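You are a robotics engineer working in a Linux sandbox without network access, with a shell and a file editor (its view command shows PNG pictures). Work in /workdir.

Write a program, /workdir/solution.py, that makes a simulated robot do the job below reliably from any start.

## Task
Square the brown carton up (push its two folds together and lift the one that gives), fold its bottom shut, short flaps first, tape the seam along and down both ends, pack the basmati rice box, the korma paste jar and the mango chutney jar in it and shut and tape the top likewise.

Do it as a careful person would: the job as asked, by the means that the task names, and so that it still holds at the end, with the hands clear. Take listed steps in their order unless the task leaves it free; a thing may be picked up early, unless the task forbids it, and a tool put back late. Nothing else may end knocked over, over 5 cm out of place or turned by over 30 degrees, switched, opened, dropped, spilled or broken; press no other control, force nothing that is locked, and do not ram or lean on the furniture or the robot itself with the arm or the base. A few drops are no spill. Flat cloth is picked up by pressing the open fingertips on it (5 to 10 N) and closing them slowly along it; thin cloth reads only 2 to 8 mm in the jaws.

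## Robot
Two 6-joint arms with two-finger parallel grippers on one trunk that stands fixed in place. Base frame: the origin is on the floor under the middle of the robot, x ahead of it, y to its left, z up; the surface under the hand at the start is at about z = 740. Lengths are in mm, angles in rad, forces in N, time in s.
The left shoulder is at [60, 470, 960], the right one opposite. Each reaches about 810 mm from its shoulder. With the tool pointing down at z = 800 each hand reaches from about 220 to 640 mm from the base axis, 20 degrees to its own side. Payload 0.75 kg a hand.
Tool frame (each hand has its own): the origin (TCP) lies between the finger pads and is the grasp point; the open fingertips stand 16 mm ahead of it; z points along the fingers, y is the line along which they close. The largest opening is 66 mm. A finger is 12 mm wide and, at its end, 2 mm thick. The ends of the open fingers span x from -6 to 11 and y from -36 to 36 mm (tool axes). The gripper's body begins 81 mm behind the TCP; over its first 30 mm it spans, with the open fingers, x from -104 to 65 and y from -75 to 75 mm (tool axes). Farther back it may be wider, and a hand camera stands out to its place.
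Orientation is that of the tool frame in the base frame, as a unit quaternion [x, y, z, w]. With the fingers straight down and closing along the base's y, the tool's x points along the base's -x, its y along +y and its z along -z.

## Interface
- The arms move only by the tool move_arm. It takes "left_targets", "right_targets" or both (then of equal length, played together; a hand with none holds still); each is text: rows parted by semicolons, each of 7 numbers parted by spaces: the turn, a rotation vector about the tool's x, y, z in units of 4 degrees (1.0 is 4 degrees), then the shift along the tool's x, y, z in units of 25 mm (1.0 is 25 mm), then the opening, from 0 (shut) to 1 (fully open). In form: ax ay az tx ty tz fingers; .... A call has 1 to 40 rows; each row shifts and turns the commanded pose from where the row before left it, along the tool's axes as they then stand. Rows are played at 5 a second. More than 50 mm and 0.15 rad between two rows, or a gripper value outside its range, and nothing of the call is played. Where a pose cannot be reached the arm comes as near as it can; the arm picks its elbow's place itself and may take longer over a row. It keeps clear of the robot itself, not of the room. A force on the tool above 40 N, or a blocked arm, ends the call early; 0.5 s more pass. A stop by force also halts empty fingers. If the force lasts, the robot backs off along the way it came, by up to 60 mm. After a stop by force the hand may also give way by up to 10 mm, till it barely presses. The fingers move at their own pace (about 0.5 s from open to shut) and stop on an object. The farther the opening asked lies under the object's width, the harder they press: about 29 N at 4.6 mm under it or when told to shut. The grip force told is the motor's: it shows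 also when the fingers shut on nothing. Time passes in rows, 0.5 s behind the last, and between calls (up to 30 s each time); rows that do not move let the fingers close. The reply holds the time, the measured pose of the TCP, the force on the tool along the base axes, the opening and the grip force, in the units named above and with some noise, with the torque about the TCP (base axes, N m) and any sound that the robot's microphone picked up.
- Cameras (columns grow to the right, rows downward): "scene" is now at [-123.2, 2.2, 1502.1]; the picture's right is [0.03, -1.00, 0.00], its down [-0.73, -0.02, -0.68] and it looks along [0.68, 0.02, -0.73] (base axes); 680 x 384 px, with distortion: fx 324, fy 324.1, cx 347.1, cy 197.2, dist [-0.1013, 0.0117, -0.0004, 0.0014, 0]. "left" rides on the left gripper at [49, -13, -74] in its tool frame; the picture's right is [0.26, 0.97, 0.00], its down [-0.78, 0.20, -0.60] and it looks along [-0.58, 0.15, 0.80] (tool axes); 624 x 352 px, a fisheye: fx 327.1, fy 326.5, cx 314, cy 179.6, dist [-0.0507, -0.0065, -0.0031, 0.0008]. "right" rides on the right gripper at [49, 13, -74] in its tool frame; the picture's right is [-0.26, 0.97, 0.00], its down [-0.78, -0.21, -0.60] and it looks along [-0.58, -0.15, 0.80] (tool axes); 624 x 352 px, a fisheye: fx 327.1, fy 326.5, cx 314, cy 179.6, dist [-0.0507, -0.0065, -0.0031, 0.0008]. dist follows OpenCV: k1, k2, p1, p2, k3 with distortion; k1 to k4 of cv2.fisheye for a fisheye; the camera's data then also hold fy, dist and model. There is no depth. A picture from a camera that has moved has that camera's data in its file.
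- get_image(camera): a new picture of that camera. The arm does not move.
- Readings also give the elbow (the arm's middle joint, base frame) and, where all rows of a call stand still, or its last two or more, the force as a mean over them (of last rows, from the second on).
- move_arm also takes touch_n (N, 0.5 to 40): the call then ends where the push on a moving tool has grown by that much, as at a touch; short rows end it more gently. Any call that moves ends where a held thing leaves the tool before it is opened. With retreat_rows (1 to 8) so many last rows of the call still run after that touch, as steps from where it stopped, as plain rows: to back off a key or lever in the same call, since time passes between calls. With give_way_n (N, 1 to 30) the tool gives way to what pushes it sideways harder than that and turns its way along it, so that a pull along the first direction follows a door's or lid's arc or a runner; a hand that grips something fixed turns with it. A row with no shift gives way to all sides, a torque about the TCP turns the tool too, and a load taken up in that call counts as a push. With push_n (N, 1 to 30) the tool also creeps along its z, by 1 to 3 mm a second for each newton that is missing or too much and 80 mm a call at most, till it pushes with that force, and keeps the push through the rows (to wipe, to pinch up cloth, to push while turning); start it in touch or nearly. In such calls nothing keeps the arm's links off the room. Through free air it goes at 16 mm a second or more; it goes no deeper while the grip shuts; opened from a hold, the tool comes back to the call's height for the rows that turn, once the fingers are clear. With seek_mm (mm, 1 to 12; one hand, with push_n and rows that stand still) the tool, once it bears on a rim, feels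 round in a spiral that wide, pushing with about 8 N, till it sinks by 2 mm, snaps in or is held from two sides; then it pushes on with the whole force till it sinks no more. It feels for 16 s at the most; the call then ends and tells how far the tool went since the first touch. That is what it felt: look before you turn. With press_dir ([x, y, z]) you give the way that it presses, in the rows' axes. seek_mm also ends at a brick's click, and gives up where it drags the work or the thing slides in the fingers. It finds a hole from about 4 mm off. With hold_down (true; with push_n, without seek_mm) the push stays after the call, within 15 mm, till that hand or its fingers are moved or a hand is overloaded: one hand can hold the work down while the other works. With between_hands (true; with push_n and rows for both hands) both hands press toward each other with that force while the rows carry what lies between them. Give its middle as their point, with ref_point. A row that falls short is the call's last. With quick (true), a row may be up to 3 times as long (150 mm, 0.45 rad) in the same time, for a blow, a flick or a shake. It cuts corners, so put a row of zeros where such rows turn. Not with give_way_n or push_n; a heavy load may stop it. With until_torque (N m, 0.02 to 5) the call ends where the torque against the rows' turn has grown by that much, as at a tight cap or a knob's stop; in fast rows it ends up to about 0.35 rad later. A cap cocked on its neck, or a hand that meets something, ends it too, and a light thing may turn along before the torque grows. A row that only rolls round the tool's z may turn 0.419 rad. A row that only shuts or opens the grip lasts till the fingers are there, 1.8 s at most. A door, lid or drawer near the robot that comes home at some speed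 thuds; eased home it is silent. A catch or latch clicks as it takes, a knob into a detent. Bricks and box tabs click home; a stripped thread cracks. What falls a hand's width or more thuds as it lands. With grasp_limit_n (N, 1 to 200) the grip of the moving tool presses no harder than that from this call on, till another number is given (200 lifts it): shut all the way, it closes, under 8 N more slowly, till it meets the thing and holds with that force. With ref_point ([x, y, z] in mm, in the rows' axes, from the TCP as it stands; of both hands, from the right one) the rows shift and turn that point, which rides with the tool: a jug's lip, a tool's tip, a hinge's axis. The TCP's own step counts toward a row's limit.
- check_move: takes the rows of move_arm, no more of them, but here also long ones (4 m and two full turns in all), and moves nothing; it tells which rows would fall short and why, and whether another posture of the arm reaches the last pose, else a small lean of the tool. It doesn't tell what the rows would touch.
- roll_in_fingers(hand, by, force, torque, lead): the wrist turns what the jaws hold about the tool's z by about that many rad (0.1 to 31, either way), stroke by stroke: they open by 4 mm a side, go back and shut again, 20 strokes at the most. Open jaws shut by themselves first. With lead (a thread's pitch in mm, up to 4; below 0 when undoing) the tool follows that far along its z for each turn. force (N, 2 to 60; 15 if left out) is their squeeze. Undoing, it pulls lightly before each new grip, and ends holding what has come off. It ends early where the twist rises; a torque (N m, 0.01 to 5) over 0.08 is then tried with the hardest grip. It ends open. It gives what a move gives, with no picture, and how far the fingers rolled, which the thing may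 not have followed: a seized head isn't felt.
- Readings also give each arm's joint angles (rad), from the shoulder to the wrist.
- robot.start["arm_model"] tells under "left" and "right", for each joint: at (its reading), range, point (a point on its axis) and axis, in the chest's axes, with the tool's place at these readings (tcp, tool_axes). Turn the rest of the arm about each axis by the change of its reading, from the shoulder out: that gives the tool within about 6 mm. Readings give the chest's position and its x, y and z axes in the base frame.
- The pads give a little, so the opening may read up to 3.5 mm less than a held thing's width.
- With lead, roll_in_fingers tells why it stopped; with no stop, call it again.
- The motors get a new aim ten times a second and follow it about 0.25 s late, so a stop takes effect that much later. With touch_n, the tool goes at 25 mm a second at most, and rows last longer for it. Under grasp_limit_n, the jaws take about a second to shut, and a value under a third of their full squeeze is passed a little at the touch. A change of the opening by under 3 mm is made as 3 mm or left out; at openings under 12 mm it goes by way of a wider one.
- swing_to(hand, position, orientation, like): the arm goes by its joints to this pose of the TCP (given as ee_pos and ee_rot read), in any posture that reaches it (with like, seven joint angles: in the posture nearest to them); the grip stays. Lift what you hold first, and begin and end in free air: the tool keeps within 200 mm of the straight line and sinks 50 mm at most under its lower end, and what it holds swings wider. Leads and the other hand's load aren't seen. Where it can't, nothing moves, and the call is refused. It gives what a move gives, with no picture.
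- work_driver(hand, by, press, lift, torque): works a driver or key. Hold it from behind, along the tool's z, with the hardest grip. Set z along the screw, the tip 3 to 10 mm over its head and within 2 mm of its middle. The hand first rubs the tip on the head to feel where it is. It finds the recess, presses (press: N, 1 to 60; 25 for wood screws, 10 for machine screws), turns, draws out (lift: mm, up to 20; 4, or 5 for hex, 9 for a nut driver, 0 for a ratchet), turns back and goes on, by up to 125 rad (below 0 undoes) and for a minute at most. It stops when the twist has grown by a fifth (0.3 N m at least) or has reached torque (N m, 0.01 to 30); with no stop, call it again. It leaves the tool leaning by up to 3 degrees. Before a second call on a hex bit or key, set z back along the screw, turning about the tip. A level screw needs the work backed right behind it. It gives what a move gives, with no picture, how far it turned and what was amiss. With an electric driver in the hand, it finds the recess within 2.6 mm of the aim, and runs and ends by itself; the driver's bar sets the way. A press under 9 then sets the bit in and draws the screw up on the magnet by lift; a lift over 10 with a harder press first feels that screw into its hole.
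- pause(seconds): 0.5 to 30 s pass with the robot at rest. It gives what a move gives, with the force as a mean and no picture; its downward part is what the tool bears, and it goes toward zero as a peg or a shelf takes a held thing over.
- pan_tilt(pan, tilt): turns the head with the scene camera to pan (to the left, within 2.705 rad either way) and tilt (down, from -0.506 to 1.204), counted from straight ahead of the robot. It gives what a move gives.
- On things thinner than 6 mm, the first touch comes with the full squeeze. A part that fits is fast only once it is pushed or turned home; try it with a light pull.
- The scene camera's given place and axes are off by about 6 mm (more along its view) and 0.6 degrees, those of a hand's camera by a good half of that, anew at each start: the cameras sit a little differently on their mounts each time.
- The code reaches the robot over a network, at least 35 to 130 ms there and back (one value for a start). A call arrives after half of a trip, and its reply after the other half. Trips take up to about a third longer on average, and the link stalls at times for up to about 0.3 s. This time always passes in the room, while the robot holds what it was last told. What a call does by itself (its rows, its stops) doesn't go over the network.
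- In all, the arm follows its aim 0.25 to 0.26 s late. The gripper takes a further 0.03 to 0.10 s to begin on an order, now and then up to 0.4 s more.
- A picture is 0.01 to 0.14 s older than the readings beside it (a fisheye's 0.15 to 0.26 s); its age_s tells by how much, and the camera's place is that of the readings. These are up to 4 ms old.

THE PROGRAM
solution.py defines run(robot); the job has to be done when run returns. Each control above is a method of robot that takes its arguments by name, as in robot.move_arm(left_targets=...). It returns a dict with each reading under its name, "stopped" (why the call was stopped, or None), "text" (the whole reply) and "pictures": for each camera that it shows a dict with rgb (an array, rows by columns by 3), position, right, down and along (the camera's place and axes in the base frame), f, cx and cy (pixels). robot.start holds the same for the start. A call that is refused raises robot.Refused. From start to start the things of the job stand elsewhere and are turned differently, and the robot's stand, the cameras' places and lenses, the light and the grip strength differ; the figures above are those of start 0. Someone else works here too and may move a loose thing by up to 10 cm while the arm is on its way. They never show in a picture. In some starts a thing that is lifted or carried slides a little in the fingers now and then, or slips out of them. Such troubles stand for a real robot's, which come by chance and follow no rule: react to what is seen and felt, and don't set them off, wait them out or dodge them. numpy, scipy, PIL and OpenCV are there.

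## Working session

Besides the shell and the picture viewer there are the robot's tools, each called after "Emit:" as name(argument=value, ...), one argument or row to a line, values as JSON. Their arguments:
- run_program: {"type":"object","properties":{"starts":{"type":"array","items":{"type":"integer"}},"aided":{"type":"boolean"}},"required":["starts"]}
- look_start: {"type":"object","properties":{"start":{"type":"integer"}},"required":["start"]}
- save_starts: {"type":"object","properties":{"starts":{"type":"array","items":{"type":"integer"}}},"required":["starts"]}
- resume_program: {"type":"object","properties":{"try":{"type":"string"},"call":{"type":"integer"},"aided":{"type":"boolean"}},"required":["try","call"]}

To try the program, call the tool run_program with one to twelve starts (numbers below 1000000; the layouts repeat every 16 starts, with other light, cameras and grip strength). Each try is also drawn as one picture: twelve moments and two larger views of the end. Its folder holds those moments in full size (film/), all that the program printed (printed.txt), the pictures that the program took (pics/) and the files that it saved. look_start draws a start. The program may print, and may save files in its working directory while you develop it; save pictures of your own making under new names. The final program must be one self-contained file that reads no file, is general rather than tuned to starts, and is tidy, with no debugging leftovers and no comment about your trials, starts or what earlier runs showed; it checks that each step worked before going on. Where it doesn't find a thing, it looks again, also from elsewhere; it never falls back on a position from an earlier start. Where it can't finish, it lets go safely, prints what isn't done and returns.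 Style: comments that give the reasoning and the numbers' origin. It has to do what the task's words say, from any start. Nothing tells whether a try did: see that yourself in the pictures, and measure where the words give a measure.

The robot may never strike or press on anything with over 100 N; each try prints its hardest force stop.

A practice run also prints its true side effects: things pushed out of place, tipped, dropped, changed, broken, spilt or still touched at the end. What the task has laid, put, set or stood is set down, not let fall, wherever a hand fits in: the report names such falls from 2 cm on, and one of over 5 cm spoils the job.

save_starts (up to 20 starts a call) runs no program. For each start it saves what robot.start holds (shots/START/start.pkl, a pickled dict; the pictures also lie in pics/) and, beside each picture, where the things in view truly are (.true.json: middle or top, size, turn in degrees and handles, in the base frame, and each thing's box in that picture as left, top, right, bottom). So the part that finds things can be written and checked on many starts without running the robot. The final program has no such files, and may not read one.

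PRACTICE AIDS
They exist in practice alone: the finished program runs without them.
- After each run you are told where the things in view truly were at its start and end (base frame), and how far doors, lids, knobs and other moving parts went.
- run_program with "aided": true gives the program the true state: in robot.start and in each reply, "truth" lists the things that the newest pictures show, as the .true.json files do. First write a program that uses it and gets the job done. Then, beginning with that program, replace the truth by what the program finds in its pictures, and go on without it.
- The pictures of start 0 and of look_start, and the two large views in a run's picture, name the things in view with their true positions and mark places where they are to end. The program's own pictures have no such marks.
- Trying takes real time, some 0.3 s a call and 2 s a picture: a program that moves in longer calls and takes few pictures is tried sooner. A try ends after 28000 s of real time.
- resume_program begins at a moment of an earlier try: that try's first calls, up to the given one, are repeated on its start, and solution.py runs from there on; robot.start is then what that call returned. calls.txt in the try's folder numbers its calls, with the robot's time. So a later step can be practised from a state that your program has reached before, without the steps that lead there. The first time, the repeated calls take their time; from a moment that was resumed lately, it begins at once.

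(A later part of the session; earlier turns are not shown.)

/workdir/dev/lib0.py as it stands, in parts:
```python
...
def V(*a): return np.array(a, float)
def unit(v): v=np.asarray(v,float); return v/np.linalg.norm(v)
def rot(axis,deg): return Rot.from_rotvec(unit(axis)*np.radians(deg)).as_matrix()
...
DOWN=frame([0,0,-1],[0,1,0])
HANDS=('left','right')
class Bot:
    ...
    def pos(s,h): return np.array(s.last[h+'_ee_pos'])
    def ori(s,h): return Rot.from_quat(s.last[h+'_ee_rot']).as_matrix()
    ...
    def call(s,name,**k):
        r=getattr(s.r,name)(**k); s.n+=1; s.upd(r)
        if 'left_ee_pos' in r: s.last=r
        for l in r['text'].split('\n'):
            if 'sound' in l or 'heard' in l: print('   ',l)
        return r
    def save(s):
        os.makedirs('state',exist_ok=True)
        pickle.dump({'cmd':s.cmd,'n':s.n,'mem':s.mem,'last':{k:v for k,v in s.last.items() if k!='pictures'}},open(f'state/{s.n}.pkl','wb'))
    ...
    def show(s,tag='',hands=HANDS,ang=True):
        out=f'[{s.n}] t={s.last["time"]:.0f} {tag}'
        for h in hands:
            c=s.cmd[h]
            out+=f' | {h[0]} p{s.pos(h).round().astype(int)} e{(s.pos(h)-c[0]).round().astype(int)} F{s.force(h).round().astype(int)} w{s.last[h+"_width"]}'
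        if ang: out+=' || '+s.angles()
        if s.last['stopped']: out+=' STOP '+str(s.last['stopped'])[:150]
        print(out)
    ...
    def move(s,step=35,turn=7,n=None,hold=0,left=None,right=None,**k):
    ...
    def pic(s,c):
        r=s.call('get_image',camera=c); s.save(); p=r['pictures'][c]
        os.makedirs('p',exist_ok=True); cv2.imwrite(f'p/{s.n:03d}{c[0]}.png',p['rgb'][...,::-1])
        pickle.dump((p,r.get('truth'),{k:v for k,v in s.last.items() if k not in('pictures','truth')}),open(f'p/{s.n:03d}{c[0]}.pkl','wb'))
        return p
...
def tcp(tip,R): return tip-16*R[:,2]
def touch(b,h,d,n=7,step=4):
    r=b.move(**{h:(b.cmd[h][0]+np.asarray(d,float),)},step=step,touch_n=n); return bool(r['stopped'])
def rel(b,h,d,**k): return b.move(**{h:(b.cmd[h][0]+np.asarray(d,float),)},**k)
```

View /workdir/work/m.png

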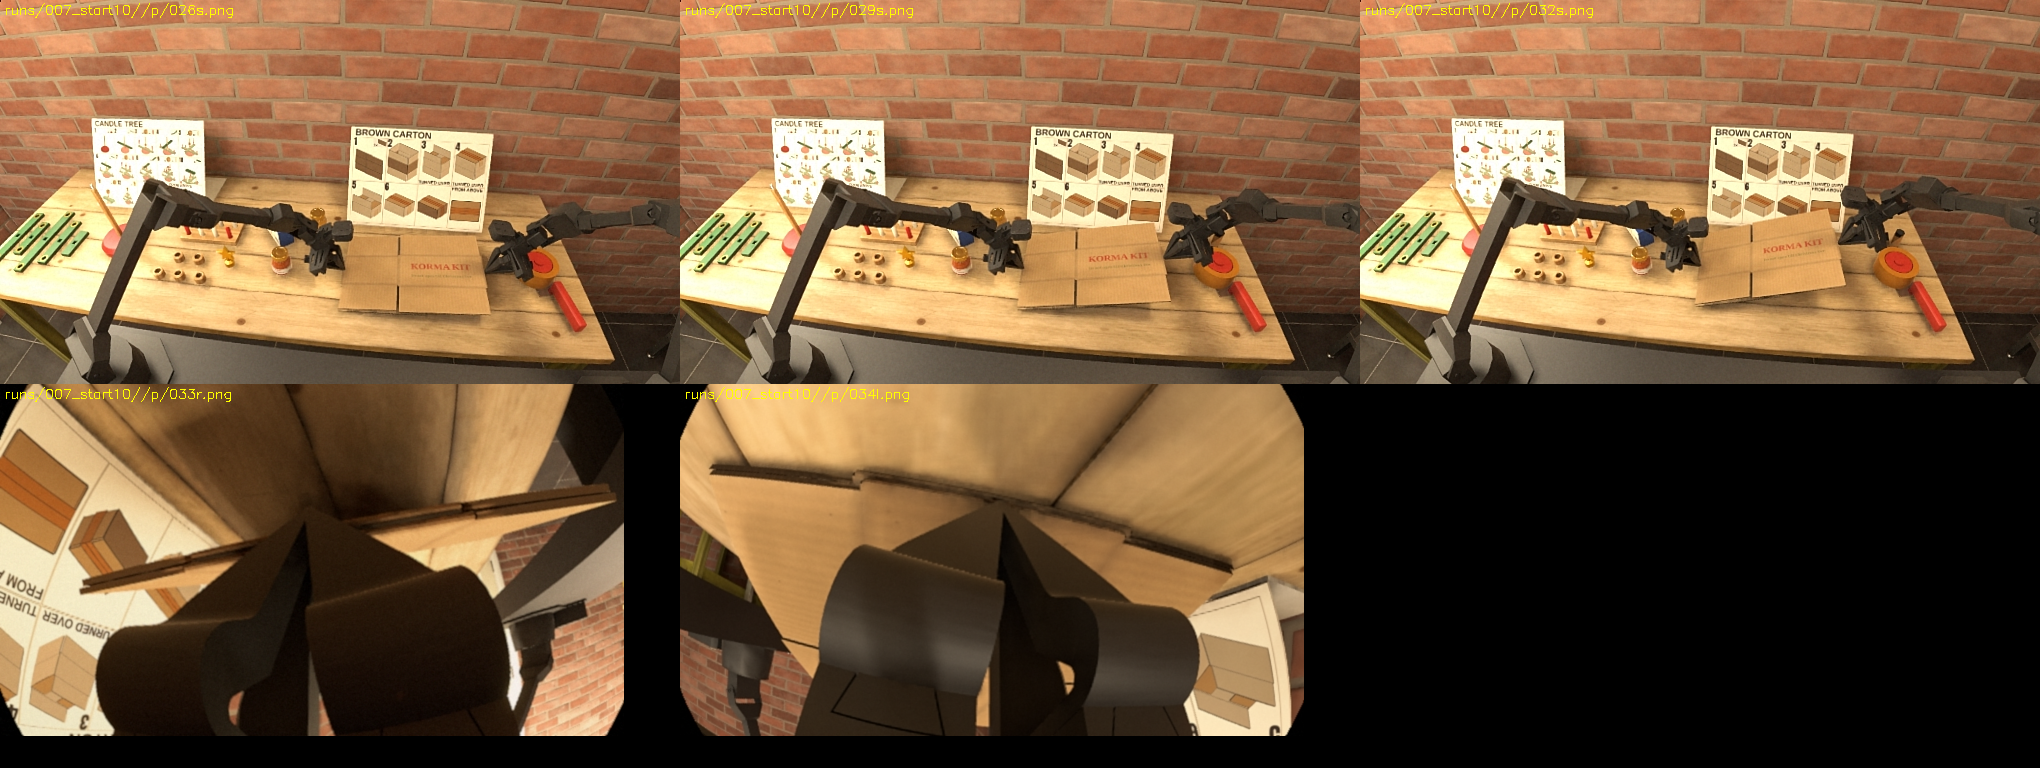

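```bash
cd /workdir; cat > dev/e.py <<'EOF'
def run(robot):
    b=Bot(robot); m=b.mem; u=m['u']; w=m['w']
    b.pic('scene')
    for i in range(12):
        fr=b.cmd['right'][0]+6*u; fl=b.cmd['left'][0]-3*u
        fr[0]-=0.7*(b.pos('right')[0]-445); fl[0]-=0.7*(b.pos('left')[0]-445)
        r=b.move(right=(fr,),left=(fl,),hold=2); b.show()
        if r['stopped'] or b.T['left wall']['now']>4: break
    b.pic('scene');b.pic('right'); b.pic('left')
EOF
sed -i 's/        if ang: out+=.*/        if ang: out+=" || "+s.angles()/; s/return . .\.join(..\.join(w\[0\] for w in k.split())+f.={s.T\[k\]\["now"\]:.0f}. for k in sorted(s.fresh) if .now. in s.T\[k\])/return " ".join("".join(w[0] for w in k.split())+f"={s.T[k]["now"]:.0f}" for k in sorted(s.fresh) if "now" in s.T[k] and abs(s.T[k]["now"])>0.5 and k!="back wall")/' dev/lib0.py; grep -n "def angles" -A1 dev/lib0.py; ./mk dev/e.py 006 21
```

```text
33:    def angles(s):
34-        return " ".join("".join(w[0] for w in k.split())+f"={s.T[k]["now"]:.0f}" for k in sorted(s.fresh) if "now" in s.T[k] and abs(s.T[k]["now"])>0.5 and k!="back wall")
```

Emit:
resume_program(
  try="006_start10",
  call=21,
  aided=true,
)

```text
start 10: the program ran to its end; ended at 33 s after 11 calls; force stops 0; side effects: kit carton right is still touched; kit carton left is still touched; picture: runs/008_start10/film.png
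truly, at the start (base frame, mm): brown carton middle [445.0, -55.0, 742.0], turned -90.0 degrees; basmati rice box middle [572.0, 280.0, 773.0], turned 40.0 degrees; brown carton inside top [400.0, -55.0, 818.0], turned -90.0 degrees; korma paste jar middle [610.0, 165.0, 773.0], turned 123.0 degrees; mango chutney jar middle [447.0, 241.0, 773.0], turned -113.0 degrees; brown carton left bottom flap middle [360.0, -20.0, 748.0], turned to 0.0 degrees (shut 90.0, open 0.0); brown carton front bottom flap middle [356.0, -55.0, 742.0], turned to 0.0 degrees (shut 90.0, open 0.0); lid middle [447.0, 241.0, 802.0], turned -113.0 degrees; brown carton left wall middle [445.0, -20.0, 748.0], turned to 2.0 degrees (shut 90.0, open 0.0); brown carton back bottom flap middle [356.0, -205.0, 751.0], turned to 0.0 degrees (shut 90.0, open 0.0); brown carton back wall middle [445.0, -205.0, 751.0], turned to 178.0 degrees (shut 90.0, open 0.0); brown carton left top flap middle [530.0, -20.0, 748.0], turned to 0.0 degrees (shut 90.0, open 0.0); brown carton front top flap middle [534.0, -55.0, 742.0], turned to 0.0 degrees (shut 90.0, open 0.0); gold star middle [445.0, 395.0, 777.0], turned -90.0 degrees; brown carton back top flap middle [534.0, -205.0, 751.0], turned to 0.0 degrees (shut 90.0, open 0.0); wooden bead middle [380.0, 456.0, 752.0], turned 90.0 degrees
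truly, at the end (base frame, mm): brown carton middle [454.0, -32.0, 742.0], turned -92.0 degrees; basmati rice box middle [572.0, 280.0, 773.0], turned 40.0 degrees; brown carton inside top [409.0, -31.0, 818.0], turned -92.0 degrees; korma paste jar middle [610.0, 165.0, 773.0], turned 123.0 degrees; mango chutney jar middle [447.0, 241.0, 773.0], turned -113.0 degrees; brown carton left wall middle [455.0, 3.0, 748.0], turned to 2.0 degrees (shut 90.0, open 0.0); brown carton right wall middle [449.0, -217.0, 744.0], turned to 2.0 degrees (shut 90.0, open 0.0); brown carton left bottom flap middle [370.0, 6.0, 748.0], turned to 0.0 degrees (shut 90.0, open 0.0); brown carton right bottom flap middle [364.0, -214.0, 744.0], turned to -0.0 degrees (shut 90.0, open 0.0); brown carton left top flap middle [540.0, 1.0, 748.0], turned to 0.0 degrees (shut 90.0, open 0.0); brown carton back wall middle [450.0, -182.0, 751.0], turned to 178.0 degrees (shut 90.0, open 0.0); brown carton right top flap middle [534.0, -219.0, 744.0], turned to -0.0 degrees (shut 90.0, open 0.0); brown carton front bottom flap middle [365.0, -29.0, 742.0], turned to 0.0 degrees (shut 90.0, open 0.0); brown carton back bottom flap middle [361.0, -179.0, 751.0], turned to 0.0 degrees (shut 90.0, open 0.0); brown carton front top flap middle [542.0, -34.0, 742.0], turned to 0.0 degrees (shut 90.0, open 0.0); brown carton back top flap middle [538.0, -184.0, 751.0], turned to 0.0 degrees (shut 90.0, open 0.0)
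truly, parts that move: brown carton left bottom flap turns from 90 (shut) to 0 (open) degrees: 0 at the start, 0 to 0 on the way, 0 at the end; brown carton front bottom flap turns from 90 (shut) to 0 (open) degrees: 0 at the start, 0 to 0 on the way, 0 at the end; brown carton left wall turns from 90 (shut) to 0 (open) degrees: 2 at the start, 2 to 2 on the way, 2 at the end; brown carton back bottom flap turns from 90 (shut) to 0 (open) degrees: 0 at the start, 0 to 0 on the way, 0 at the end; brown carton back wall turns from 90 (shut) to 0 (open) degrees: 178 at the start, 178 to 178 on the way, 178 at the end; brown carton left top flap turns from 90 (shut) to 0 (open) degrees: 0 at the start, 0 to 0 on the way, 0 at the end; brown carton front top flap turns from 90 (shut) to 0 (open) degrees: 0 at the start, 0 to 0 on the way, 0 at the end; brown carton back top flap turns from 90 (shut) to 0 (open) degrees: 0 at the start, 0 to 0 on the way, 0 at the end
```

```bash
cd /workdir; ./last 2 1
```

```text
runs/008_start10/
[23] t=25  | l p[451  72 763] e[10  8  4] F[-3  9  7] w0.0 | r p[ 450 -314  762] e[  7 -26   0] F[  0 -12   0] w0.0 || lw=2 rw=2
[24] t=27  | l p[452  73 763] e[15 12  4] F[5 4 6] w0.0 | r p[ 452 -314  762] e[ 12 -32   0] F[  5 -14  -1] w0.0 || lw=2 rw=2
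[25] t=28  | l p[453  74 763] e[20 16  4] F[5 7 8] w0.0 | r p[ 452 -313  763] e[ 17 -37   0] F[  9 -16  -2] w0.0 || lw=2 rw=2
[26] t=29  | l p[453  75 763] e[26 20  4] F[7 7 8] w0.0 | r p[ 449 -311  762] e[ 19 -41   0] F[  9 -18  -1] w0.0 || lw=2 rw=2
[27] t=30  | l p[453  77 763] e[32 25  4] F[8 8 8] w0.0 | r p[ 450 -310  762] e[ 23 -46   0] F[  9 -20  -1] w0.0 || lw=2 rw=2
[28] t=31  | l p[453  78 763] e[37 29  5] F[ 8 10  9] w0.0 | r p[ 450 -308  762] e[ 26 -49   0] F[  9 -22   1] w0.0 || lw=2 rw=2
[29] t=32  | l p[453  80 764] e[0 0 0] F[ 8 11  9] w0.0 | r p[ 448 -306  762] e[0 0 0] F[  9 -23   0] w0.0 || lw=2 rw=2 STOP stopped in row 3 (right hand): the arm was blocked (hand on something outside); the commanded pose is now the measured one
```

```bash
cd /workdir; cat > dev/e.py <<'EOF'
def locate(b):
    b.pic('scene'); T=b.T; yaw=T['inside']['yaw']; Rz=rot(Z,yaw+90); u=Rz@Y; w=Rz@X
    LF=np.array(T['left wall']['centre'])+75*u; LF[2]=740
    return Rz,u,w,LF,LF-370*u
def trial(b,ll,lr,yl,yr,up=0):
    Rz,u,w,LF,RF=locate(b); print('trial',ll,lr,yl,yr,up,LF)
    Rl=Rz@rot(X,-ll)@rot(Z,yl)@DOWN; Rr=Rz@rot(X,lr)@rot(Z,yr)@DOWN
    b.move(left=(tcp(LF+15*u+60*Z,Rl),Rl,0.0),right=(tcp(RF-18*u+60*Z,Rr),Rr,0),hold=1)
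    b.move(left=(tcp(LF+15*u+15*Z,Rl),),right=(tcp(RF-18*u+15*Z,Rr),),hold=1)
    for h in HANDS: touch(b,h,-30*Z)
    b.move(left=(b.cmd['left'][0]-18*u-5*Z,),right=(b.cmd['right'][0]+22*u+up*Z,),step=5,hold=2); b.show('in')
    for n in (10,20,30):
        mid=b.ori('right').T@((b.pos('left')-b.pos('right'))/2)
        r=b.move(left=(),right=(),hold=12,push_n=n,between_hands=True,ref_point=list(mid)); b.show(f'push{n}')
        if n==30: print(r['text'].split('head pan')[1])
        if b.T['left wall']['now']>4: return True
        if r['stopped']: break
    b.pic('left'); b.pic('right')
    b.move(left=(b.cmd['left'][0]+40*u+40*Z,),right=(b.cmd['right'][0]-40*u+40*Z,),hold=2); b.show('off')
    for h in HANDS: b.cmd[h][0]=b.pos(h)
def run(robot):
    b=Bot(robot)
    for a in [(15,15,-90,90,0),(25,25,0,0,0),(15,15,0,0,3)]:
        if trial(b,*a): break
    b.pic('scene')
EOF
./mk dev/e.py
```

```text
(no output)
```

Emit:
run_program(
  starts=[10],
  aided=true,
)

```text
start 10: the program ran to its end; ended at 57 s after 37 calls; force stops 1, the hardest at 40 N; side effects: none; picture: runs/009_start10/film.png
truly, at the start (base frame, mm): brown carton middle [445.0, -55.0, 742.0], turned -90.0 degrees; basmati rice box middle [572.0, 280.0, 773.0], turned 40.0 degrees; brown carton inside top [400.0, -55.0, 818.0], turned -90.0 degrees; korma paste jar middle [610.0, 165.0, 773.0], turned 123.0 degrees; mango chutney jar middle [447.0, 241.0, 773.0], turned -113.0 degrees; brown carton left bottom flap middle [360.0, -20.0, 748.0], turned to 0.0 degrees (shut 90.0, open 0.0); brown carton front bottom flap middle [356.0, -55.0, 742.0], turned to 0.0 degrees (shut 90.0, open 0.0); lid middle [447.0, 241.0, 802.0], turned -113.0 degrees; brown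 carton left wall middle [445.0, -20.0, 748.0], turned to 2.0 degrees (shut 90.0, open 0.0); brown carton back bottom flap middle [356.0, -205.0, 751.0], turned to 0.0 degrees (shut 90.0, open 0.0); brown carton back wall middle [445.0, -205.0, 751.0], turned to 178.0 degrees (shut 90.0, open 0.0); brown carton left top flap middle [530.0, -20.0, 748.0], turned to 0.0 degrees (shut 90.0, open 0.0); brown carton front top flap middle [534.0, -55.0, 742.0], turned to 0.0 degrees (shut 90.0, open 0.0); gold star middle [445.0, 395.0, 777.0], turned -90.0 degrees; brown carton back top flap middle [534.0, -205.0, 751.0], turned to 0.0 degrees (shut 90.0, open 0.0); wooden bead middle [380.0, 456.0, 752.0], turned 90.0 degrees
truly, at the end (base frame, mm): brown carton middle [529.0, 27.0, 742.0], turned -94.0 degrees; basmati rice box middle [572.0, 280.0, 773.0], turned 40.0 degrees; brown carton inside top [485.0, 30.0, 819.0], turned -94.0 degrees; korma paste jar middle [610.0, 165.0, 773.0], turned 123.0 degrees; mango chutney jar middle [447.0, 241.0, 773.0], turned -113.0 degrees; lid middle [610.0, 165.0, 802.0], turned 123.0 degrees; lid middle [447.0, 241.0, 802.0], turned -113.0 degrees; brown carton right wall middle [516.0, -158.0, 744.0], turned to 2.0 degrees (shut 90.0, open 0.0); brown carton left wall middle [532.0, 62.0, 748.0], turned to 2.0 degrees (shut 90.0, open 0.0); brown carton right bottom flap middle [432.0, -151.0, 744.0], turned to -0.0 degrees (shut 90.0, open 0.0); brown carton left top flap middle [617.0, 56.0, 748.0], turned to -0.0 degrees (shut 90.0, open 0.0); brown carton left bottom flap middle [447.0, 68.0, 748.0], turned to 0.0 degrees (shut 90.0, open 0.0); brown carton back wall middle [519.0, -122.0, 751.0], turned to 178.0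 degrees (shut 90.0, open 0.0); brown carton back bottom flap middle [430.0, -116.0, 751.0], turned to 0.0 degrees (shut 90.0, open 0.0); brown carton front top flap middle [618.0, 21.0, 742.0], turned to -0.0 degrees (shut 90.0, open 0.0); brown carton back top flap middle [607.0, -129.0, 751.0], turned to 0.0 degrees (shut 90.0, open 0.0)
truly, parts that move: brown carton left bottom flap turns from 90 (shut) to 0 (open) degrees: 0 at the start, 0 to 0 on the way, 0 at the end; brown carton front bottom flap turns from 90 (shut) to 0 (open) degrees: 0 at the start, 0 to 0 on the way, 0 at the end; brown carton left wall turns from 90 (shut) to 0 (open) degrees: 2 at the start, 2 to 2 on the way, 2 at the end; brown carton back bottom flap turns from 90 (shut) to 0 (open) degrees: 0 at the start, 0 to 0 on the way, 0 at the end; brown carton back wall turns from 90 (shut) to 0 (open) degrees: 178 at the start, 178 to 178 on the way, 178 at the end; brown carton left top flap turns from 90 (shut) to 0 (open) degrees: 0 at the start, 0 to 0 on the way, -0 at the end; brown carton front top flap turns from 90 (shut) to 0 (open) degrees: 0 at the start, 0 to 0 on the way, -0 at the end; brown carton back top flap turns from 90 (shut) to 0 (open) degrees: 0 at the start, 0 to 0 on the way, 0 at the end
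```

```bash
cd /workdir; ./last 3 1
```

```text
runs/009_start10/
trial 15 15 -90 90 0 [445.  55. 740.]
[6] t=11 in | l p[451  62 758] e[6 6 5] F[-11  13   7] w0.0 | r p[ 446 -323  760] e[ 1 -8  0] F[-9 -6  3] w0.0 || lw=2
[7] t=14 push10 | l p[460  61 758] e[14  5  5] F[-13  18  10] w0.0 | r p[ 450 -324  760] e[ 5 -9  0] F[-10 -11   5] w0.0 || lw=2
[8] t=17 push20 | l p[481  60 758] e[36  3  5] F[-15  26  13] w0.0 | r p[ 459 -324  760] e[14 -9  0] F[-13 -19   9] w0.0 || lw=2
[9] t=18 push30 | l p[496  59 758] e[0 0 0] F[-15  31  15] w0.0 | r p[ 466 -324  760] e[0 0 0] F[-15 -25  12] w0.0 || lw=2 STOP stopped in row 6 (right hand): the arm was blocked (hand on something outside); the commanded pose is now the measured one
, tilt: [0.091, 0.709]
stops so far: 1
stopped in row 6 (right hand): the arm was blocked (hand on something outside); the commanded pose is now the measured one
[12] t=20 off | l p[493 101 786] e[ -3   2 -12] F[ 14 -11  -5] w0.0 | r p[ 466 -364  794] e[ 0  0 -6] F[10  1 -6] w0.0 || lw=2 rw=2
trial 25 25 0 0 0 [493.2  53.8 740. ]
[18] t=31 in | l p[494  55 767] e[ 1 -3  5] F[-12   8   3] w0.0 | r p[ 466 -320  761] e[-2 -2  2] F[-8 -2  4] w0.0 || lw=2 rw=2
[19] t=34 push10 | l p[495   6 766] e[  1 -52   4] F[-13  11   3] w0.0 | r p[ 471 -272  762] e[ 4 46  3] F[-8 -3  4] w0.0 || lw=2 rw=2
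[20] t=36 push20 | l p[501 -15 768] e[  8 -73   5] F[-14  15   6] w0.0 | r p[ 476 -252  761] e[ 9 66  2] F[-9 -7  4] w0.0 || lw=2 rw=2
[21] t=36 push30 | l p[501 -16 768] e[  7 -73   5] F[1 3 5] w0.0 | r p[ 479 -249  761] e[12 69  3] F[-10  -8   5] w0.0 || lw=2 rw=2
, tilt: [0.091, 0.709]
stops so far: 1
[24] t=38 off | l p[487  15 786] e[-10 -83 -17] F[ 17 -15  -6] w0.0 | r p[ 471 -271  795] e[ 7 87 -4] F[ 9  3 -6] w0.0 || lw=2 rw=2
trial 15 15 0 0 3 [499.2 134.8 740. ]
[30] t=47 in | l p[508 139 758] e[ 8  3 23] F[-12  10   5] w0.0 | r p[ 478 -243  761] e[ 5 -9  0] F[-11  -7   3] w0.0 || lw=2 rw=2
[31] t=50 push10 | l p[517 139 758] e[18  3 23] F[-13  14   8] w0.0 | r p[ 486 -243  761] e[12 -8  0] F[-13 -12   6] w0.0 || lw=2 rw=2
[32] t=54 push20 | l p[534 141 758] e[35  5 23] F[-15  23  11] w0.0 | r p[ 500 -240  761] e[26 -6  0] F[-16 -21  11] w0.0 || lw=2 rw=2
[33] t=55 push30 | l p[546 141 758] e[0 0 0] F[-16  28  13] w0.0 | r p[ 508 -241  760] e[0 0 0] F[-18 -27  15] w0.0 || lw=2 rw=2 STOP stopped in row 6 (right hand): the force on the tool passed its limit at 40 N (the readings are from after the stop); the commanded pose is now the me
, tilt: [0.091, 0.709]
stops so far: 2, the hardest at 40 N
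stopped in row 6 (right hand): the force on the tool passed its limit at 40 N (the readings are from after the stop); the commanded pose is now the measured one
[36] t=57 off | l p[547 185 788] e[ -1   4 -10] F[14 -7 -6] w0.0 | r p[ 504 -279  793] e[-1  2 -7] F[12  4 -6] w0.0 || lw=2 rw=2
```

```bash
cd /workdir; cat >> dev/lib0.py <<'EOF'
def sync(b,h,p=None,R=None):
    p=b.pos(h) if p is None else p; R=b.ori(h) if R is None else R
    b.call('swing_to',hand=h,position=[float(x) for x in p],orientation=[float(x) for x in Rot.from_matrix(R).as_quat()],like=list(b.last[h+'_joint angles']))
    b.cmd[h][:2]=[np.array(p,float),R]; b.save()
EOF
cat > dev/e.py <<'EOF'
def locate(b):
    b.pic('scene'); T=b.T; yaw=T['inside']['yaw']; Rz=rot(Z,yaw+90); u=Rz@Y; w=Rz@X
    LF=np.array(T['left wall']['centre'])+75*u; LF[2]=740
    return Rz,u,w,LF,LF-370*u
def trial(b,ll,lr,yl,yr,up=0):
    Rz,u,w,LF,RF=locate(b); print('trial',ll,lr,yl,yr,up,LF)
    Rl=Rz@rot(X,-ll)@rot(Z,yl)@DOWN; Rr=Rz@rot(X,lr)@rot(Z,yr)@DOWN
    b.move(left=(tcp(LF+20*u+50*Z,Rl),Rl,0.0),right=(tcp(RF-20*u+50*Z,Rr),Rr,0),hold=1)
    sync(b,'left',*b.cmd['left'][:2]); sync(b,'right',*b.cmd['right'][:2]); b.show('sync')
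    b.move(left=(tcp(LF+20*u+15*Z,Rl),),right=(tcp(RF-20*u+15*Z,Rr),),hold=1)
    for h in HANDS: touch(b,h,-30*Z); b.show('touch',[h])
    b.move(left=(b.cmd['left'][0]-25*u-7*Z,),right=(b.cmd['right'][0]+20*u+up*Z,),step=5,hold=2); b.show('in')
    b.move(left=(b.cmd['left'][0]-30*u-8*X,),right=(b.cmd['right'][0]+30*u-12*X,),step=5,hold=2); b.show('squeeze')
    b.move(right=(b.cmd['right'][0]+5*u+30*Z,),step=5,hold=12); b.show('lift'); print(b.T['left wall']['now'])
    if b.T['left wall']['now']>4: return True
    b.move(right=(b.cmd['right'][0]-5*u-30*Z,),step=10)
    b.move(left=(b.cmd['left'][0]+55*u+8*X+5*Z,),right=(b.cmd['right'][0]-50*u+12*X,),hold=1)
    b.move(left=(b.cmd['left'][0]+40*Z,),right=(b.cmd['right'][0]+40*Z,),hold=1)
def run(robot):
    b=Bot(robot)
    for a in [(42,35,0,90,0),(42,35,0,90,5),(42,35,0,90,7),(42,35,0,90,9),(42,48,0,90,-4)]:
        if trial(b,*a): break
    b.pic('scene'); b.pic('left'); b.pic('right')
EOF
sed -i "s/\[:150\]/[:60]/" dev/lib0.py; ./mk dev/e.py
```

```text
(no output)
```

Emit:
run_program(
  starts=[10],
  aided=true,
)

```text
start 10: the program ran to its end; ended at 18 s after 13 calls; force stops 0; side effects: kit carton is still touched; kit carton right is still touched; kit carton back is still touched; picture: runs/010_start10/film.png
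truly, at the start (base frame, mm): brown carton middle [445.0, -55.0, 742.0], turned -90.0 degrees; basmati rice box middle [572.0, 280.0, 773.0], turned 40.0 degrees; brown carton inside top [400.0, -55.0, 818.0], turned -90.0 degrees; korma paste jar middle [610.0, 165.0, 773.0], turned 123.0 degrees; mango chutney jar middle [447.0, 241.0, 773.0], turned -113.0 degrees; brown carton left bottom flap middle [360.0, -20.0, 748.0], turned to 0.0 degrees (shut 90.0, open 0.0); brown carton front bottom flap middle [356.0, -55.0, 742.0], turned to 0.0 degrees (shut 90.0, open 0.0); lid middle [447.0, 241.0, 802.0], turned -113.0 degrees; brown carton left wall middle [445.0, -20.0, 748.0], turned to 2.0 degrees (shut 90.0, open 0.0); brown carton back bottom flap middle [356.0, -205.0, 751.0], turned to 0.0 degrees (shut 90.0, open 0.0); brown carton back wall middle [445.0, -205.0, 751.0], turned to 178.0 degrees (shut 90.0, open 0.0); brown carton left top flap middle [530.0, -20.0, 748.0], turned to 0.0 degrees (shut 90.0, open 0.0); brown carton front top flap middle [534.0, -55.0, 742.0], turned to 0.0 degrees (shut 90.0, open 0.0); gold star middle [445.0, 395.0, 777.0], turned -90.0 degrees; brown carton back top flap middle [534.0, -205.0, 751.0], turned to 0.0 degrees (shut 90.0, open 0.0); wooden bead middle [380.0, 456.0, 752.0], turned 90.0 degrees
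truly, at the end (base frame, mm): brown carton middle [455.0, -56.0, 742.0], turned -94.0 degrees; basmati rice box middle [572.0, 280.0, 773.0], turned 40.0 degrees; brown carton inside top [411.0, -53.0, 818.0], turned -94.0 degrees; korma paste jar middle [610.0, 165.0, 773.0], turned 123.0 degrees; mango chutney jar middle [447.0, 241.0, 773.0], turned -113.0 degrees; brown carton left wall middle [457.0, -20.0, 757.0], turned to 8.9 degrees (shut 90.0, open 0.0); brown carton right wall middle [444.0, -240.0, 753.0], turned to 8.9 degrees (shut 90.0, open 0.0); brown carton right bottom flap middle [359.0, -235.0, 753.0], turned to -0.0 degrees (shut 90.0, open 0.0); brown carton left bottom flap middle [373.0, -15.0, 757.0], turned to 0.0 degrees (shut 90.0, open 0.0); brown carton back wall middle [446.0, -204.0, 769.0], turned to 171.1 degrees (shut 90.0, open 0.0); brown carton left top flap middle [542.0, -25.0, 757.0], turned to 0.0 degrees (shut 90.0, open 0.0); brown carton right top flap middle [529.0, -245.0, 753.0], turned to -0.0 degrees (shut 90.0, open 0.0); brown carton back bottom flap middle [357.0, -199.0, 769.0], turned to 0.0 degrees (shut 90.0, open 0.0); red tape gun middle [454.0, -471.0, 769.0], turned 10.0 degrees; brown carton front bottom flap middle [367.0, -51.0, 742.0], turned to 0.0 degrees (shut 90.0, open 0.0); brown carton back top flap middle [535.0, -210.0, 769.0], turned to 0.0 degrees (shut 90.0, open 0.0)
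truly, parts that move: brown carton left bottom flap turns from 90 (shut) to 0 (open) degrees: 0 at the start, 0 to 0 on the way, 0 at the end; brown carton front bottom flap turns from 90 (shut) to 0 (open) degrees: 0 at the start, 0 to 0 on the way, 0 at the end; brown carton left wall turns from 90 (shut) to 0 (open) degrees: 2 at the start, 2 to 8.9 on the way, 8.9 at the end; brown carton back bottom flap turns from 90 (shut) to 0 (open) degrees: 0 at the start, 0 to 0 on the way, 0 at the end; brown carton back wall turns from 90 (shut) to 0 (open) degrees: 178 at the start, 171.1 to 178 on the way, 171.1 at the end; brown carton left top flap turns from 90 (shut) to 0 (open) degrees: 0 at the start, 0 to 0 on the way, 0 at the end; brown carton front top flap turns from 90 (shut) to 0 (open) degrees: 0 at the start, 0 to 0 on the way, 0 at the end; brown carton back top flap turns from 90 (shut) to 0 (open) degrees: 0 at the start, 0 to 0 on the way, 0 at the end
```

```bash
cd /workdir; ./last 3 1
```

```text
runs/010_start10/
trial 42 35 0 90 0 [445.  55. 740.]
[4] t=5 sync | l p[442  86 798] e[-3  0 -4] F[1 0 4] w0.0 | r p[ 440 -344  800] e[-5  1 -3] F[-5 -1  4] w0.0 || lw=2
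[6] t=8 touch | l p[438  88 754] e[-6  3  0] F[-2  0  2] w0.0 || lw=2 STOP stopped in row 4 (left hand): the force on the tool changed 
[7] t=9 touch | r p[ 438 -345  762] e[-7 -1  0] F[2 0 2] w0.0 || lw=2 STOP stopped in row 4 (right hand): the force on the tool changed
[8] t=11 in | l p[443  69 754] e[-2  8  7] F[-11  12  12] w0.0 | r p[ 436 -328  762] e[-9 -3  0] F[-2 -1  1] w0.0 || lw=2
[9] t=14 squeeze | l p[460  62 754] e[23 32  7] F[-11  22  16] w0.0 | r p[ 441 -329  762] e[  8 -35   0] F[  7 -16   4] w0.0 || lw=2
[10] t=18 lift | l p[460  62 754] e[24 31  7] F[-10  22  16] w0.0 | r p[ 438 -327  783] e[  6 -37 -10] F[  6 -15  -7] w0.0 || lw=9
8.9
```

```bash
cd /workdir; cat > dev/e.py <<'EOF'
def run(robot):
    b=Bot(robot); T=b.T; b.pic('scene')
    Rz=rot(Z,T['inside']['yaw']+90); u=Rz@Y; w=Rz@X
    t0=np.radians(9); pr=b.pos('right'); H=pr+150*np.cos(t0)*u-150*np.sin(t0)*Z
    pl=b.pos('left'); cl=b.cmd['left'][0].copy(); off=b.cmd['right'][0]-pr
    R0=b.cmd['right'][1]
    for a,k in ((15,0.7),(22,0.5),(30,0.3),(45,0.15),(60,0.1),(75,0.1),(90,0.1)):
        t=np.radians(a); d=unit((220+150*np.cos(t))*u-150*np.sin(t)*Z)
        b.move(right=(H-150*np.cos(t)*u+150*np.sin(t)*Z+k*38*d,),left=(pl+(cl-pl)*V(k,k,1),),step=8,hold=2); b.show(f'a{a}'); print(T['inside']['top'],T['inside']['yaw'])
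        if a in (30,60,90): b.pic('scene')
    b.pic('right')
    rel(b,'right',-60*u,step=5,hold=3); b.show('released'); b.pic('scene')
    b.call('pause',seconds=10); b.show('later')
EOF
./mk dev/e.py 010 13
```

```text
(no output)
```

Emit:
resume_program(
  try="010_start10",
  call=13,
  aided=true,
)

```text
start 10: the program ran to its end; ended at 45 s after 15 calls; force stops 0; side effects: kit carton back is still touched; kit carton left is still touched; picture: runs/011_start10/film.png
truly, at the start (base frame, mm): brown carton middle [445.0, -55.0, 742.0], turned -90.0 degrees; basmati rice box middle [572.0, 280.0, 773.0], turned 40.0 degrees; brown carton inside top [400.0, -55.0, 818.0], turned -90.0 degrees; korma paste jar middle [610.0, 165.0, 773.0], turned 123.0 degrees; mango chutney jar middle [447.0, 241.0, 773.0], turned -113.0 degrees; brown carton left bottom flap middle [360.0, -20.0, 748.0], turned to 0.0 degrees (shut 90.0, open 0.0); brown carton front bottom flap middle [356.0, -55.0, 742.0], turned to 0.0 degrees (shut 90.0, open 0.0); lid middle [447.0, 241.0, 802.0], turned -113.0 degrees; brown carton left wall middle [445.0, -20.0, 748.0], turned to 2.0 degrees (shut 90.0, open 0.0); brown carton back bottom flap middle [356.0, -205.0, 751.0], turned to 0.0 degrees (shut 90.0, open 0.0); brown carton back wall middle [445.0, -205.0, 751.0], turned to 178.0 degrees (shut 90.0, open 0.0); brown carton left top flap middle [530.0, -20.0, 748.0], turned to 0.0 degrees (shut 90.0, open 0.0); brown carton front top flap middle [534.0, -55.0, 742.0], turned to 0.0 degrees (shut 90.0, open 0.0); gold star middle [445.0, 395.0, 777.0], turned -90.0 degrees; brown carton back top flap middle [534.0, -205.0, 751.0], turned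 to 0.0 degrees (shut 90.0, open 0.0); wooden bead middle [380.0, 456.0, 752.0], turned 90.0 degrees
truly, at the end (base frame, mm): brown carton middle [455.0, -53.0, 742.0], turned -94.0 degrees; basmati rice box middle [572.0, 280.0, 773.0], turned 40.0 degrees; brown carton inside top [411.0, -50.0, 819.0], turned -94.0 degrees; korma paste jar middle [610.0, 165.0, 773.0], turned 123.0 degrees; mango chutney jar middle [447.0, 241.0, 773.0], turned -113.0 degrees; brown carton left wall middle [461.0, 26.0, 813.0], turned to 65.2 degrees (shut 90.0, open 0.0); brown carton right wall middle [445.0, -196.0, 811.0], turned to 65.2 degrees (shut 90.0, open 0.0); brown carton left bottom flap middle [376.0, 32.0, 813.0], turned to 0.0 degrees (shut 90.0, open 0.0); brown carton left top flap middle [546.0, 20.0, 813.0], turned to 0.0 degrees (shut 90.0, open 0.0); brown carton back wall middle [451.0, -116.0, 882.0], turned to 114.8 degrees (shut 90.0, open 0.0); brown carton right bottom flap middle [360.0, -190.0, 811.0], turned to -0.0 degrees (shut 90.0, open 0.0); brown carton right top flap middle [530.0, -202.0, 811.0], turned to -0.0 degrees (shut 90.0, open 0.0); brown carton back bottom flap middle [362.0, -110.0, 882.0], turned to 0.0 degrees (shut 90.0, open 0.0); brown carton front bottom flap middle [367.0, -47.0, 742.0], turned to -0.0 degrees (shut 90.0, open 0.0); brown carton front top flap middle [544.0, -60.0, 742.0], turned to 0.0 degrees (shut 90.0, open 0.0); brown carton back top flap middle [539.0, -123.0, 882.0], turned to 0.0 degrees (shut 90.0, open 0.0)
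truly, parts that move: brown carton left bottom flap turns from 90 (shut) to 0 (open) degrees: 0 at the start, 0 to 0 on the way, 0 at the end; brown carton front bottom flap turns from 90 (shut) to 0 (open) degrees: 0 at the start, 0 to 0 on the way, -0 at the end; brown carton left wall turns from 90 (shut) to 0 (open) degrees: 2 at the start, 2 to 87.9 on the way, 65.2 at the end; brown carton back bottom flap turns from 90 (shut) to 0 (open) degrees: 0 at the start, 0 to 0 on the way, 0 at the end; brown carton back wall turns from 90 (shut) to 0 (open) degrees: 178 at the start, 92.1 to 178 on the way, 114.8 at the end; brown carton left top flap turns from 90 (shut) to 0 (open) degrees: 0 at the start, 0 to 0 on the way, 0 at the end; brown carton front top flap turns from 90 (shut) to 0 (open) degrees: 0 at the start, 0 to 0 on the way, 0 at the end; brown carton back top flap turns from 90 (shut) to 0 (open) degrees: 0 at the start, 0 to 0 on the way, 0 at the end
```

```bash
cd /workdir; ./last 3 1
```

```text
runs/011_start10/
[15] t=20 a15 | l p[460  62 754] e[16 22  7] F[-5 13 10] w0.0 | r p[ 437 -326  785] e[ -3 -29 -10] F[ -4 -12  -5] w0.0 || lw=10 rw=10
[411.0, -53.0, 819.0] -94.0
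[16] t=21 a22 | l p[460  62 754] e[12 16  7] F[-7 12 10] w0.0 | r p[ 435 -324  801] e[ -5 -25 -12] F[-2 -9 -6] w0.0 || lw=10 rw=10
[410.0, -50.0, 823.0] -94.0
[17] t=23 a30 | l p[461  63 754] e[ 7 10  7] F[-6  8  8] w0.0 | r p[ 436 -320  822] e[ -4 -23  -9] F[-2 -9 -6] w0.0 || lw=10 rw=10
[410.0, -44.0, 829.0] -94.0
[19] t=25 a45 | l p[462  66 754] e[5 9 7] F[-6  8  8] w0.0 | r p[ 437 -296  854] e[ -5 -17 -10] F[-2 -8 -5] w0.0 || lw=33 rw=33
[411.0, -46.0, 822.0] -94.0
[20] t=27 a60 | l p[462  67 754] e[4 8 7] F[-6  7  8] w0.0 | r p[ 441 -265  879] e[ -3 -15  -9] F[-1 -5 -3] w0.0 || lw=52 rw=52
[411.0, -50.0, 819.0] -94.0
[22] t=29 a75 | l p[462  67 754] e[4 8 7] F[-6  6  7] w0.0 | r p[ 447 -228  902] e[  1 -13   0] F[-4 -6  2] w0.0 || lw=70 rw=70
[411.0, -51.0, 819.0] -94.0
[23] t=31 a90 | l p[462  67 754] e[4 8 7] F[-5  6  8] w0.0 | r p[ 448 -183  912] e[-1 -7  5] F[-7 -6  8] w0.0 || lw=88 rw=88
[411.0, -52.0, 820.0] -94.0
[26] t=35 released | l p[462  66 754] e[4 7 7] F[-6  7  9] w0.0 | r p[ 442 -238  899] e[-3 -2 -9] F[11  3 -4] w0.0 || lw=65 rw=65
[28] t=45 later | l p[462  66 754] e[4 7 7] F[-6  7  8] w0.0 | r p[ 442 -238  899] e[-3 -2 -9] F[11  3 -4] w0.0 || lw=65 rw=65
```

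View /workdir/work/m.png

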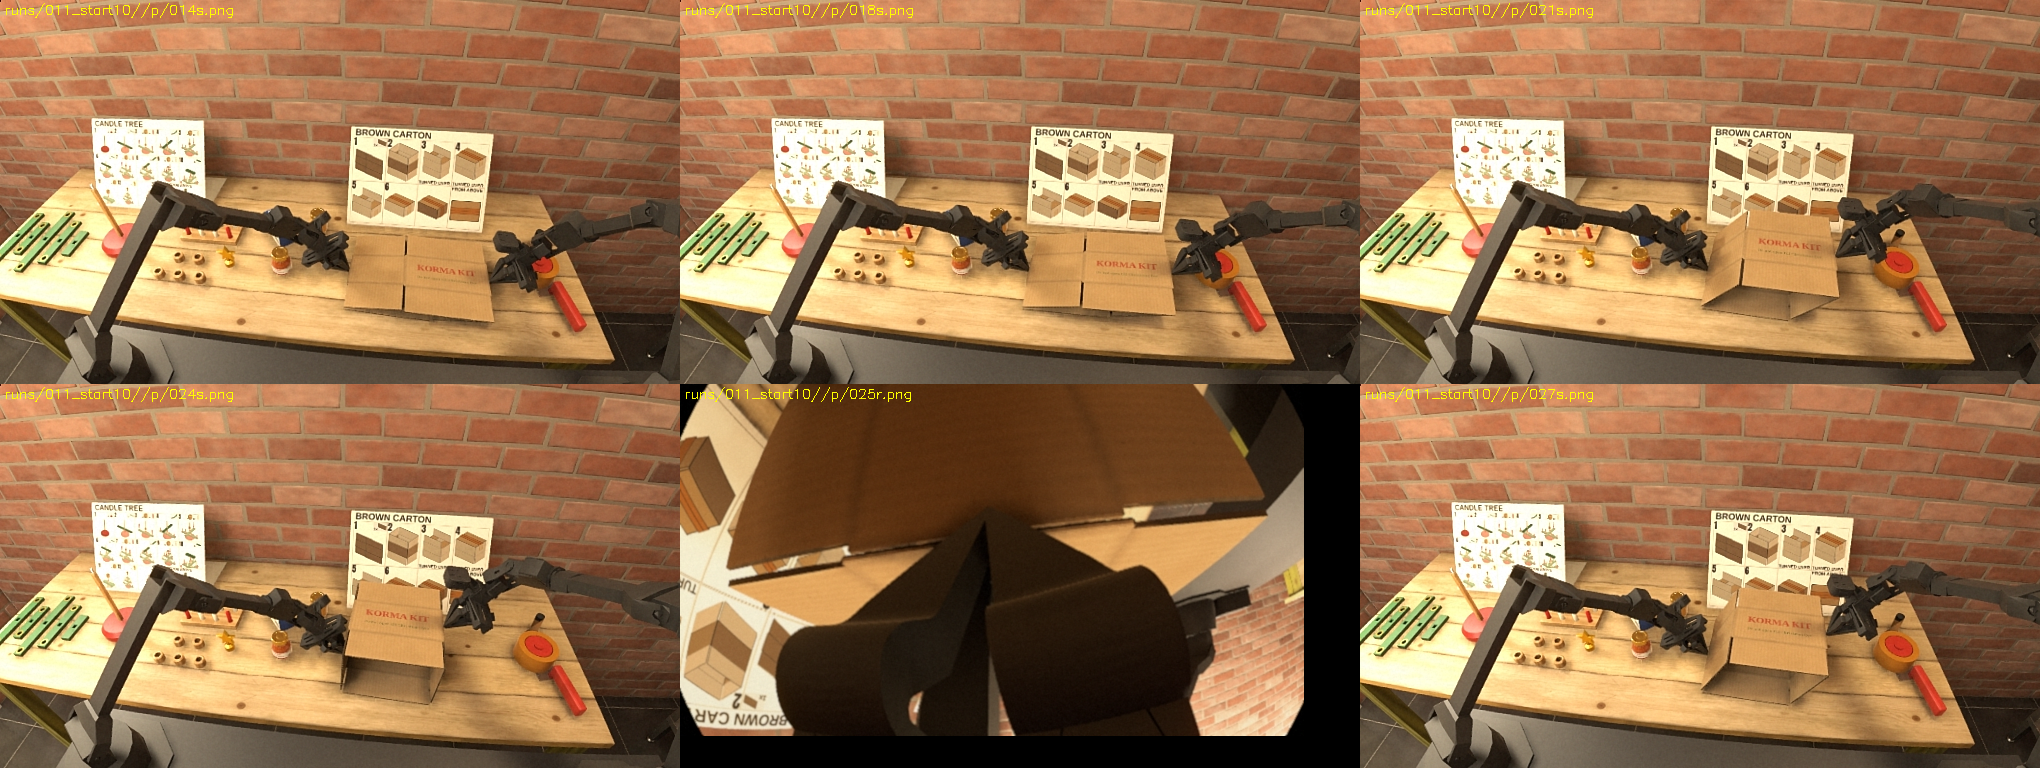

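```bash
cd /workdir; cat > dev/e.py <<'EOF'
def run(robot):
    b=Bot(robot); T=b.T; b.pic('scene')
    Rz=rot(Z,T['inside']['yaw']+90); u=Rz@Y; w=Rz@X
    rel(b,'right',-50*u,step=8,hold=3); b.show('released',['right']); print(T['inside']['top'])
    rel(b,'right',-30*u,step=8,hold=3); b.show('released',['right'])
    # bend the back bottom flap down with the right fingertip
    f=T['back bottom flap']; print(f); P=np.array(f['pivot'])-40*u
    R=DOWN@rot(Z,0); R=Rz@rot(Z,90)@DOWN
    rel(b,'right',70*Z)
    b.move(right=(tcp(P-55*w+40*Z,R),R,0),hold=1); b.pic('scene')
    for d in (20,40):
        b.move(right=(tcp(P-55*w-d*Z,R),R,0),step=8,hold=2); b.show(f'down{d}',['right']); print(T['inside']['top'])
        b.move(right=(tcp(P-55*w+20*Z,R),R,0),step=15,hold=2); b.show(f'up',['right'])
    b.pic('scene')
EOF
./mk dev/e.py 011 27
```

```text
(no output)
```

Emit:
resume_program(
  try="011_start10",
  call=27,
  aided=true,
)

```text
start 10: the program ran to its end; ended at 51 s after 11 calls; force stops 0; side effects: none; picture: runs/012_start10/film.png
truly, at the start (base frame, mm): brown carton middle [445.0, -55.0, 742.0], turned -90.0 degrees; basmati rice box middle [572.0, 280.0, 773.0], turned 40.0 degrees; brown carton inside top [400.0, -55.0, 818.0], turned -90.0 degrees; korma paste jar middle [610.0, 165.0, 773.0], turned 123.0 degrees; mango chutney jar middle [447.0, 241.0, 773.0], turned -113.0 degrees; brown carton left bottom flap middle [360.0, -20.0, 748.0], turned to 0.0 degrees (shut 90.0, open 0.0); brown carton front bottom flap middle [356.0, -55.0, 742.0], turned to 0.0 degrees (shut 90.0, open 0.0); lid middle [447.0, 241.0, 802.0], turned -113.0 degrees; brown carton left wall middle [445.0, -20.0, 748.0], turned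 to 2.0 degrees (shut 90.0, open 0.0); brown carton back bottom flap middle [356.0, -205.0, 751.0], turned to 0.0 degrees (shut 90.0, open 0.0); brown carton back wall middle [445.0, -205.0, 751.0], turned to 178.0 degrees (shut 90.0, open 0.0); brown carton left top flap middle [530.0, -20.0, 748.0], turned to 0.0 degrees (shut 90.0, open 0.0); brown carton front top flap middle [534.0, -55.0, 742.0], turned to 0.0 degrees (shut 90.0, open 0.0); gold star middle [445.0, 395.0, 777.0], turned -90.0 degrees; brown carton back top flap middle [534.0, -205.0, 751.0], turned to 0.0 degrees (shut 90.0, open 0.0); wooden bead middle [380.0, 456.0, 752.0], turned 90.0 degrees
truly, at the end (base frame, mm): brown carton middle [460.0, -54.0, 742.0], turned -96.0 degrees; basmati rice box middle [572.0, 280.0, 773.0], turned 40.0 degrees; brown carton inside top [416.0, -49.0, 818.0], turned -96.0 degrees; korma paste jar middle [610.0, 165.0, 773.0], turned 123.0 degrees; mango chutney jar middle [447.0, 241.0, 773.0], turned -113.0 degrees; brown carton back bottom flap middle [356.0, -187.0, 788.0], turned to 0.8 degrees (shut 90.0, open 0.0); brown carton left wall middle [464.0, -16.0, 767.0], turned to 16.4 degrees (shut 90.0, open 0.0); brown carton right bottom flap middle [355.0, -226.0, 763.0], turned to -0.0 degrees (shut 90.0, open 0.0); brown carton left bottom flap middle [380.0, -6.0, 767.0], turned to 0.0 degrees (shut 90.0, open 0.0); brown carton left top flap middle [549.0, -25.0, 767.0], turned to 0.0 degrees (shut 90.0, open 0.0); brown carton back wall middle [444.0, -197.0, 788.0], turned to 163.6 degrees (shut 90.0, open 0.0); brown carton front bottom flap middle [372.0, -44.0, 742.0], turned to 0.0 degrees (shut 90.0, open 0.0); lid middle [447.0, 241.0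, 802.0], turned -113.0 degrees; lid middle [610.0, 165.0, 802.0], turned 123.0 degrees; brown carton back top flap middle [532.0, -207.0, 788.0], turned to 0.0 degrees (shut 90.0, open 0.0); red tape gun middle [454.0, -471.0, 769.0], turned 10.0 degrees
truly, parts that move: brown carton left bottom flap turns from 90 (shut) to 0 (open) degrees: 0 at the start, 0 to 0 on the way, 0 at the end; brown carton front bottom flap turns from 90 (shut) to 0 (open) degrees: 0 at the start, 0 to 0 on the way, 0 at the end; brown carton left wall turns from 90 (shut) to 0 (open) degrees: 2 at the start, 2 to 87.9 on the way, 16.4 at the end; brown carton back bottom flap turns from 90 (shut) to 0 (open) degrees: 0 at the start, 0 to 0.8 on the way, 0.8 at the end; brown carton back wall turns from 90 (shut) to 0 (open) degrees: 178 at the start, 92.1 to 178 on the way, 163.6 at the end; brown carton left top flap turns from 90 (shut) to 0 (open) degrees: 0 at the start, 0 to 0 on the way, 0 at the end; brown carton front top flap turns from 90 (shut) to 0 (open) degrees: 0 at the start, 0 to 0 on the way, 0 at the end; brown carton back top flap turns from 90 (shut) to 0 (open) degrees: 0 at the start, 0 to 0 on the way, 0 at the end
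```

```bash
cd /workdir; ./last 3 1
```

```text
runs/012_start10/
[29] t=38 released | r p[ 437 -286  900] e[-4  0 -7] F[11  3 -4] w0.0 || lw=32 rw=32
[411.0, -50.0, 818.0]
[30] t=40 released | r p[ 436 -315  900] e[-3  0 -7] F[10  2 -4] w0.0 || lw=32 rw=32
{'name': 'brown carton back bottom flap', 'centre': [358.0, -173.0, 826.0], 'handles': [[325.0, -207.0, 826.0]], 'moves': 'turns', 'axis': [-0.07, -1.0, 0.0], 'pivot': [396.0, -176.0, 826.0], 'now': 0.0, 'shut_open': [90.0, 0.0]}
[34] t=45 down20 | r p[ 335 -213  827] e[-3 -1  5] F[1 1 4] w0.0 || lw=25 rw=25
[412.0, -49.0, 818.0]
[35] t=47 up | r p[ 331 -218  854] e[-8 -6 -8] F[ 0  0 -6] w0.0 || lw=25 rw=25
[36] t=49 down40 | r p[ 336 -213  806] e[-3 -1  4] F[2 1 4] w0.0 || bbf=1 lw=16 rw=16
[416.0, -49.0, 818.0]
[37] t=51 up | r p[ 331 -218  855] e[-8 -6 -7] F[ 0  0 -6] w0.0 || bbf=1 lw=16 rw=16
```

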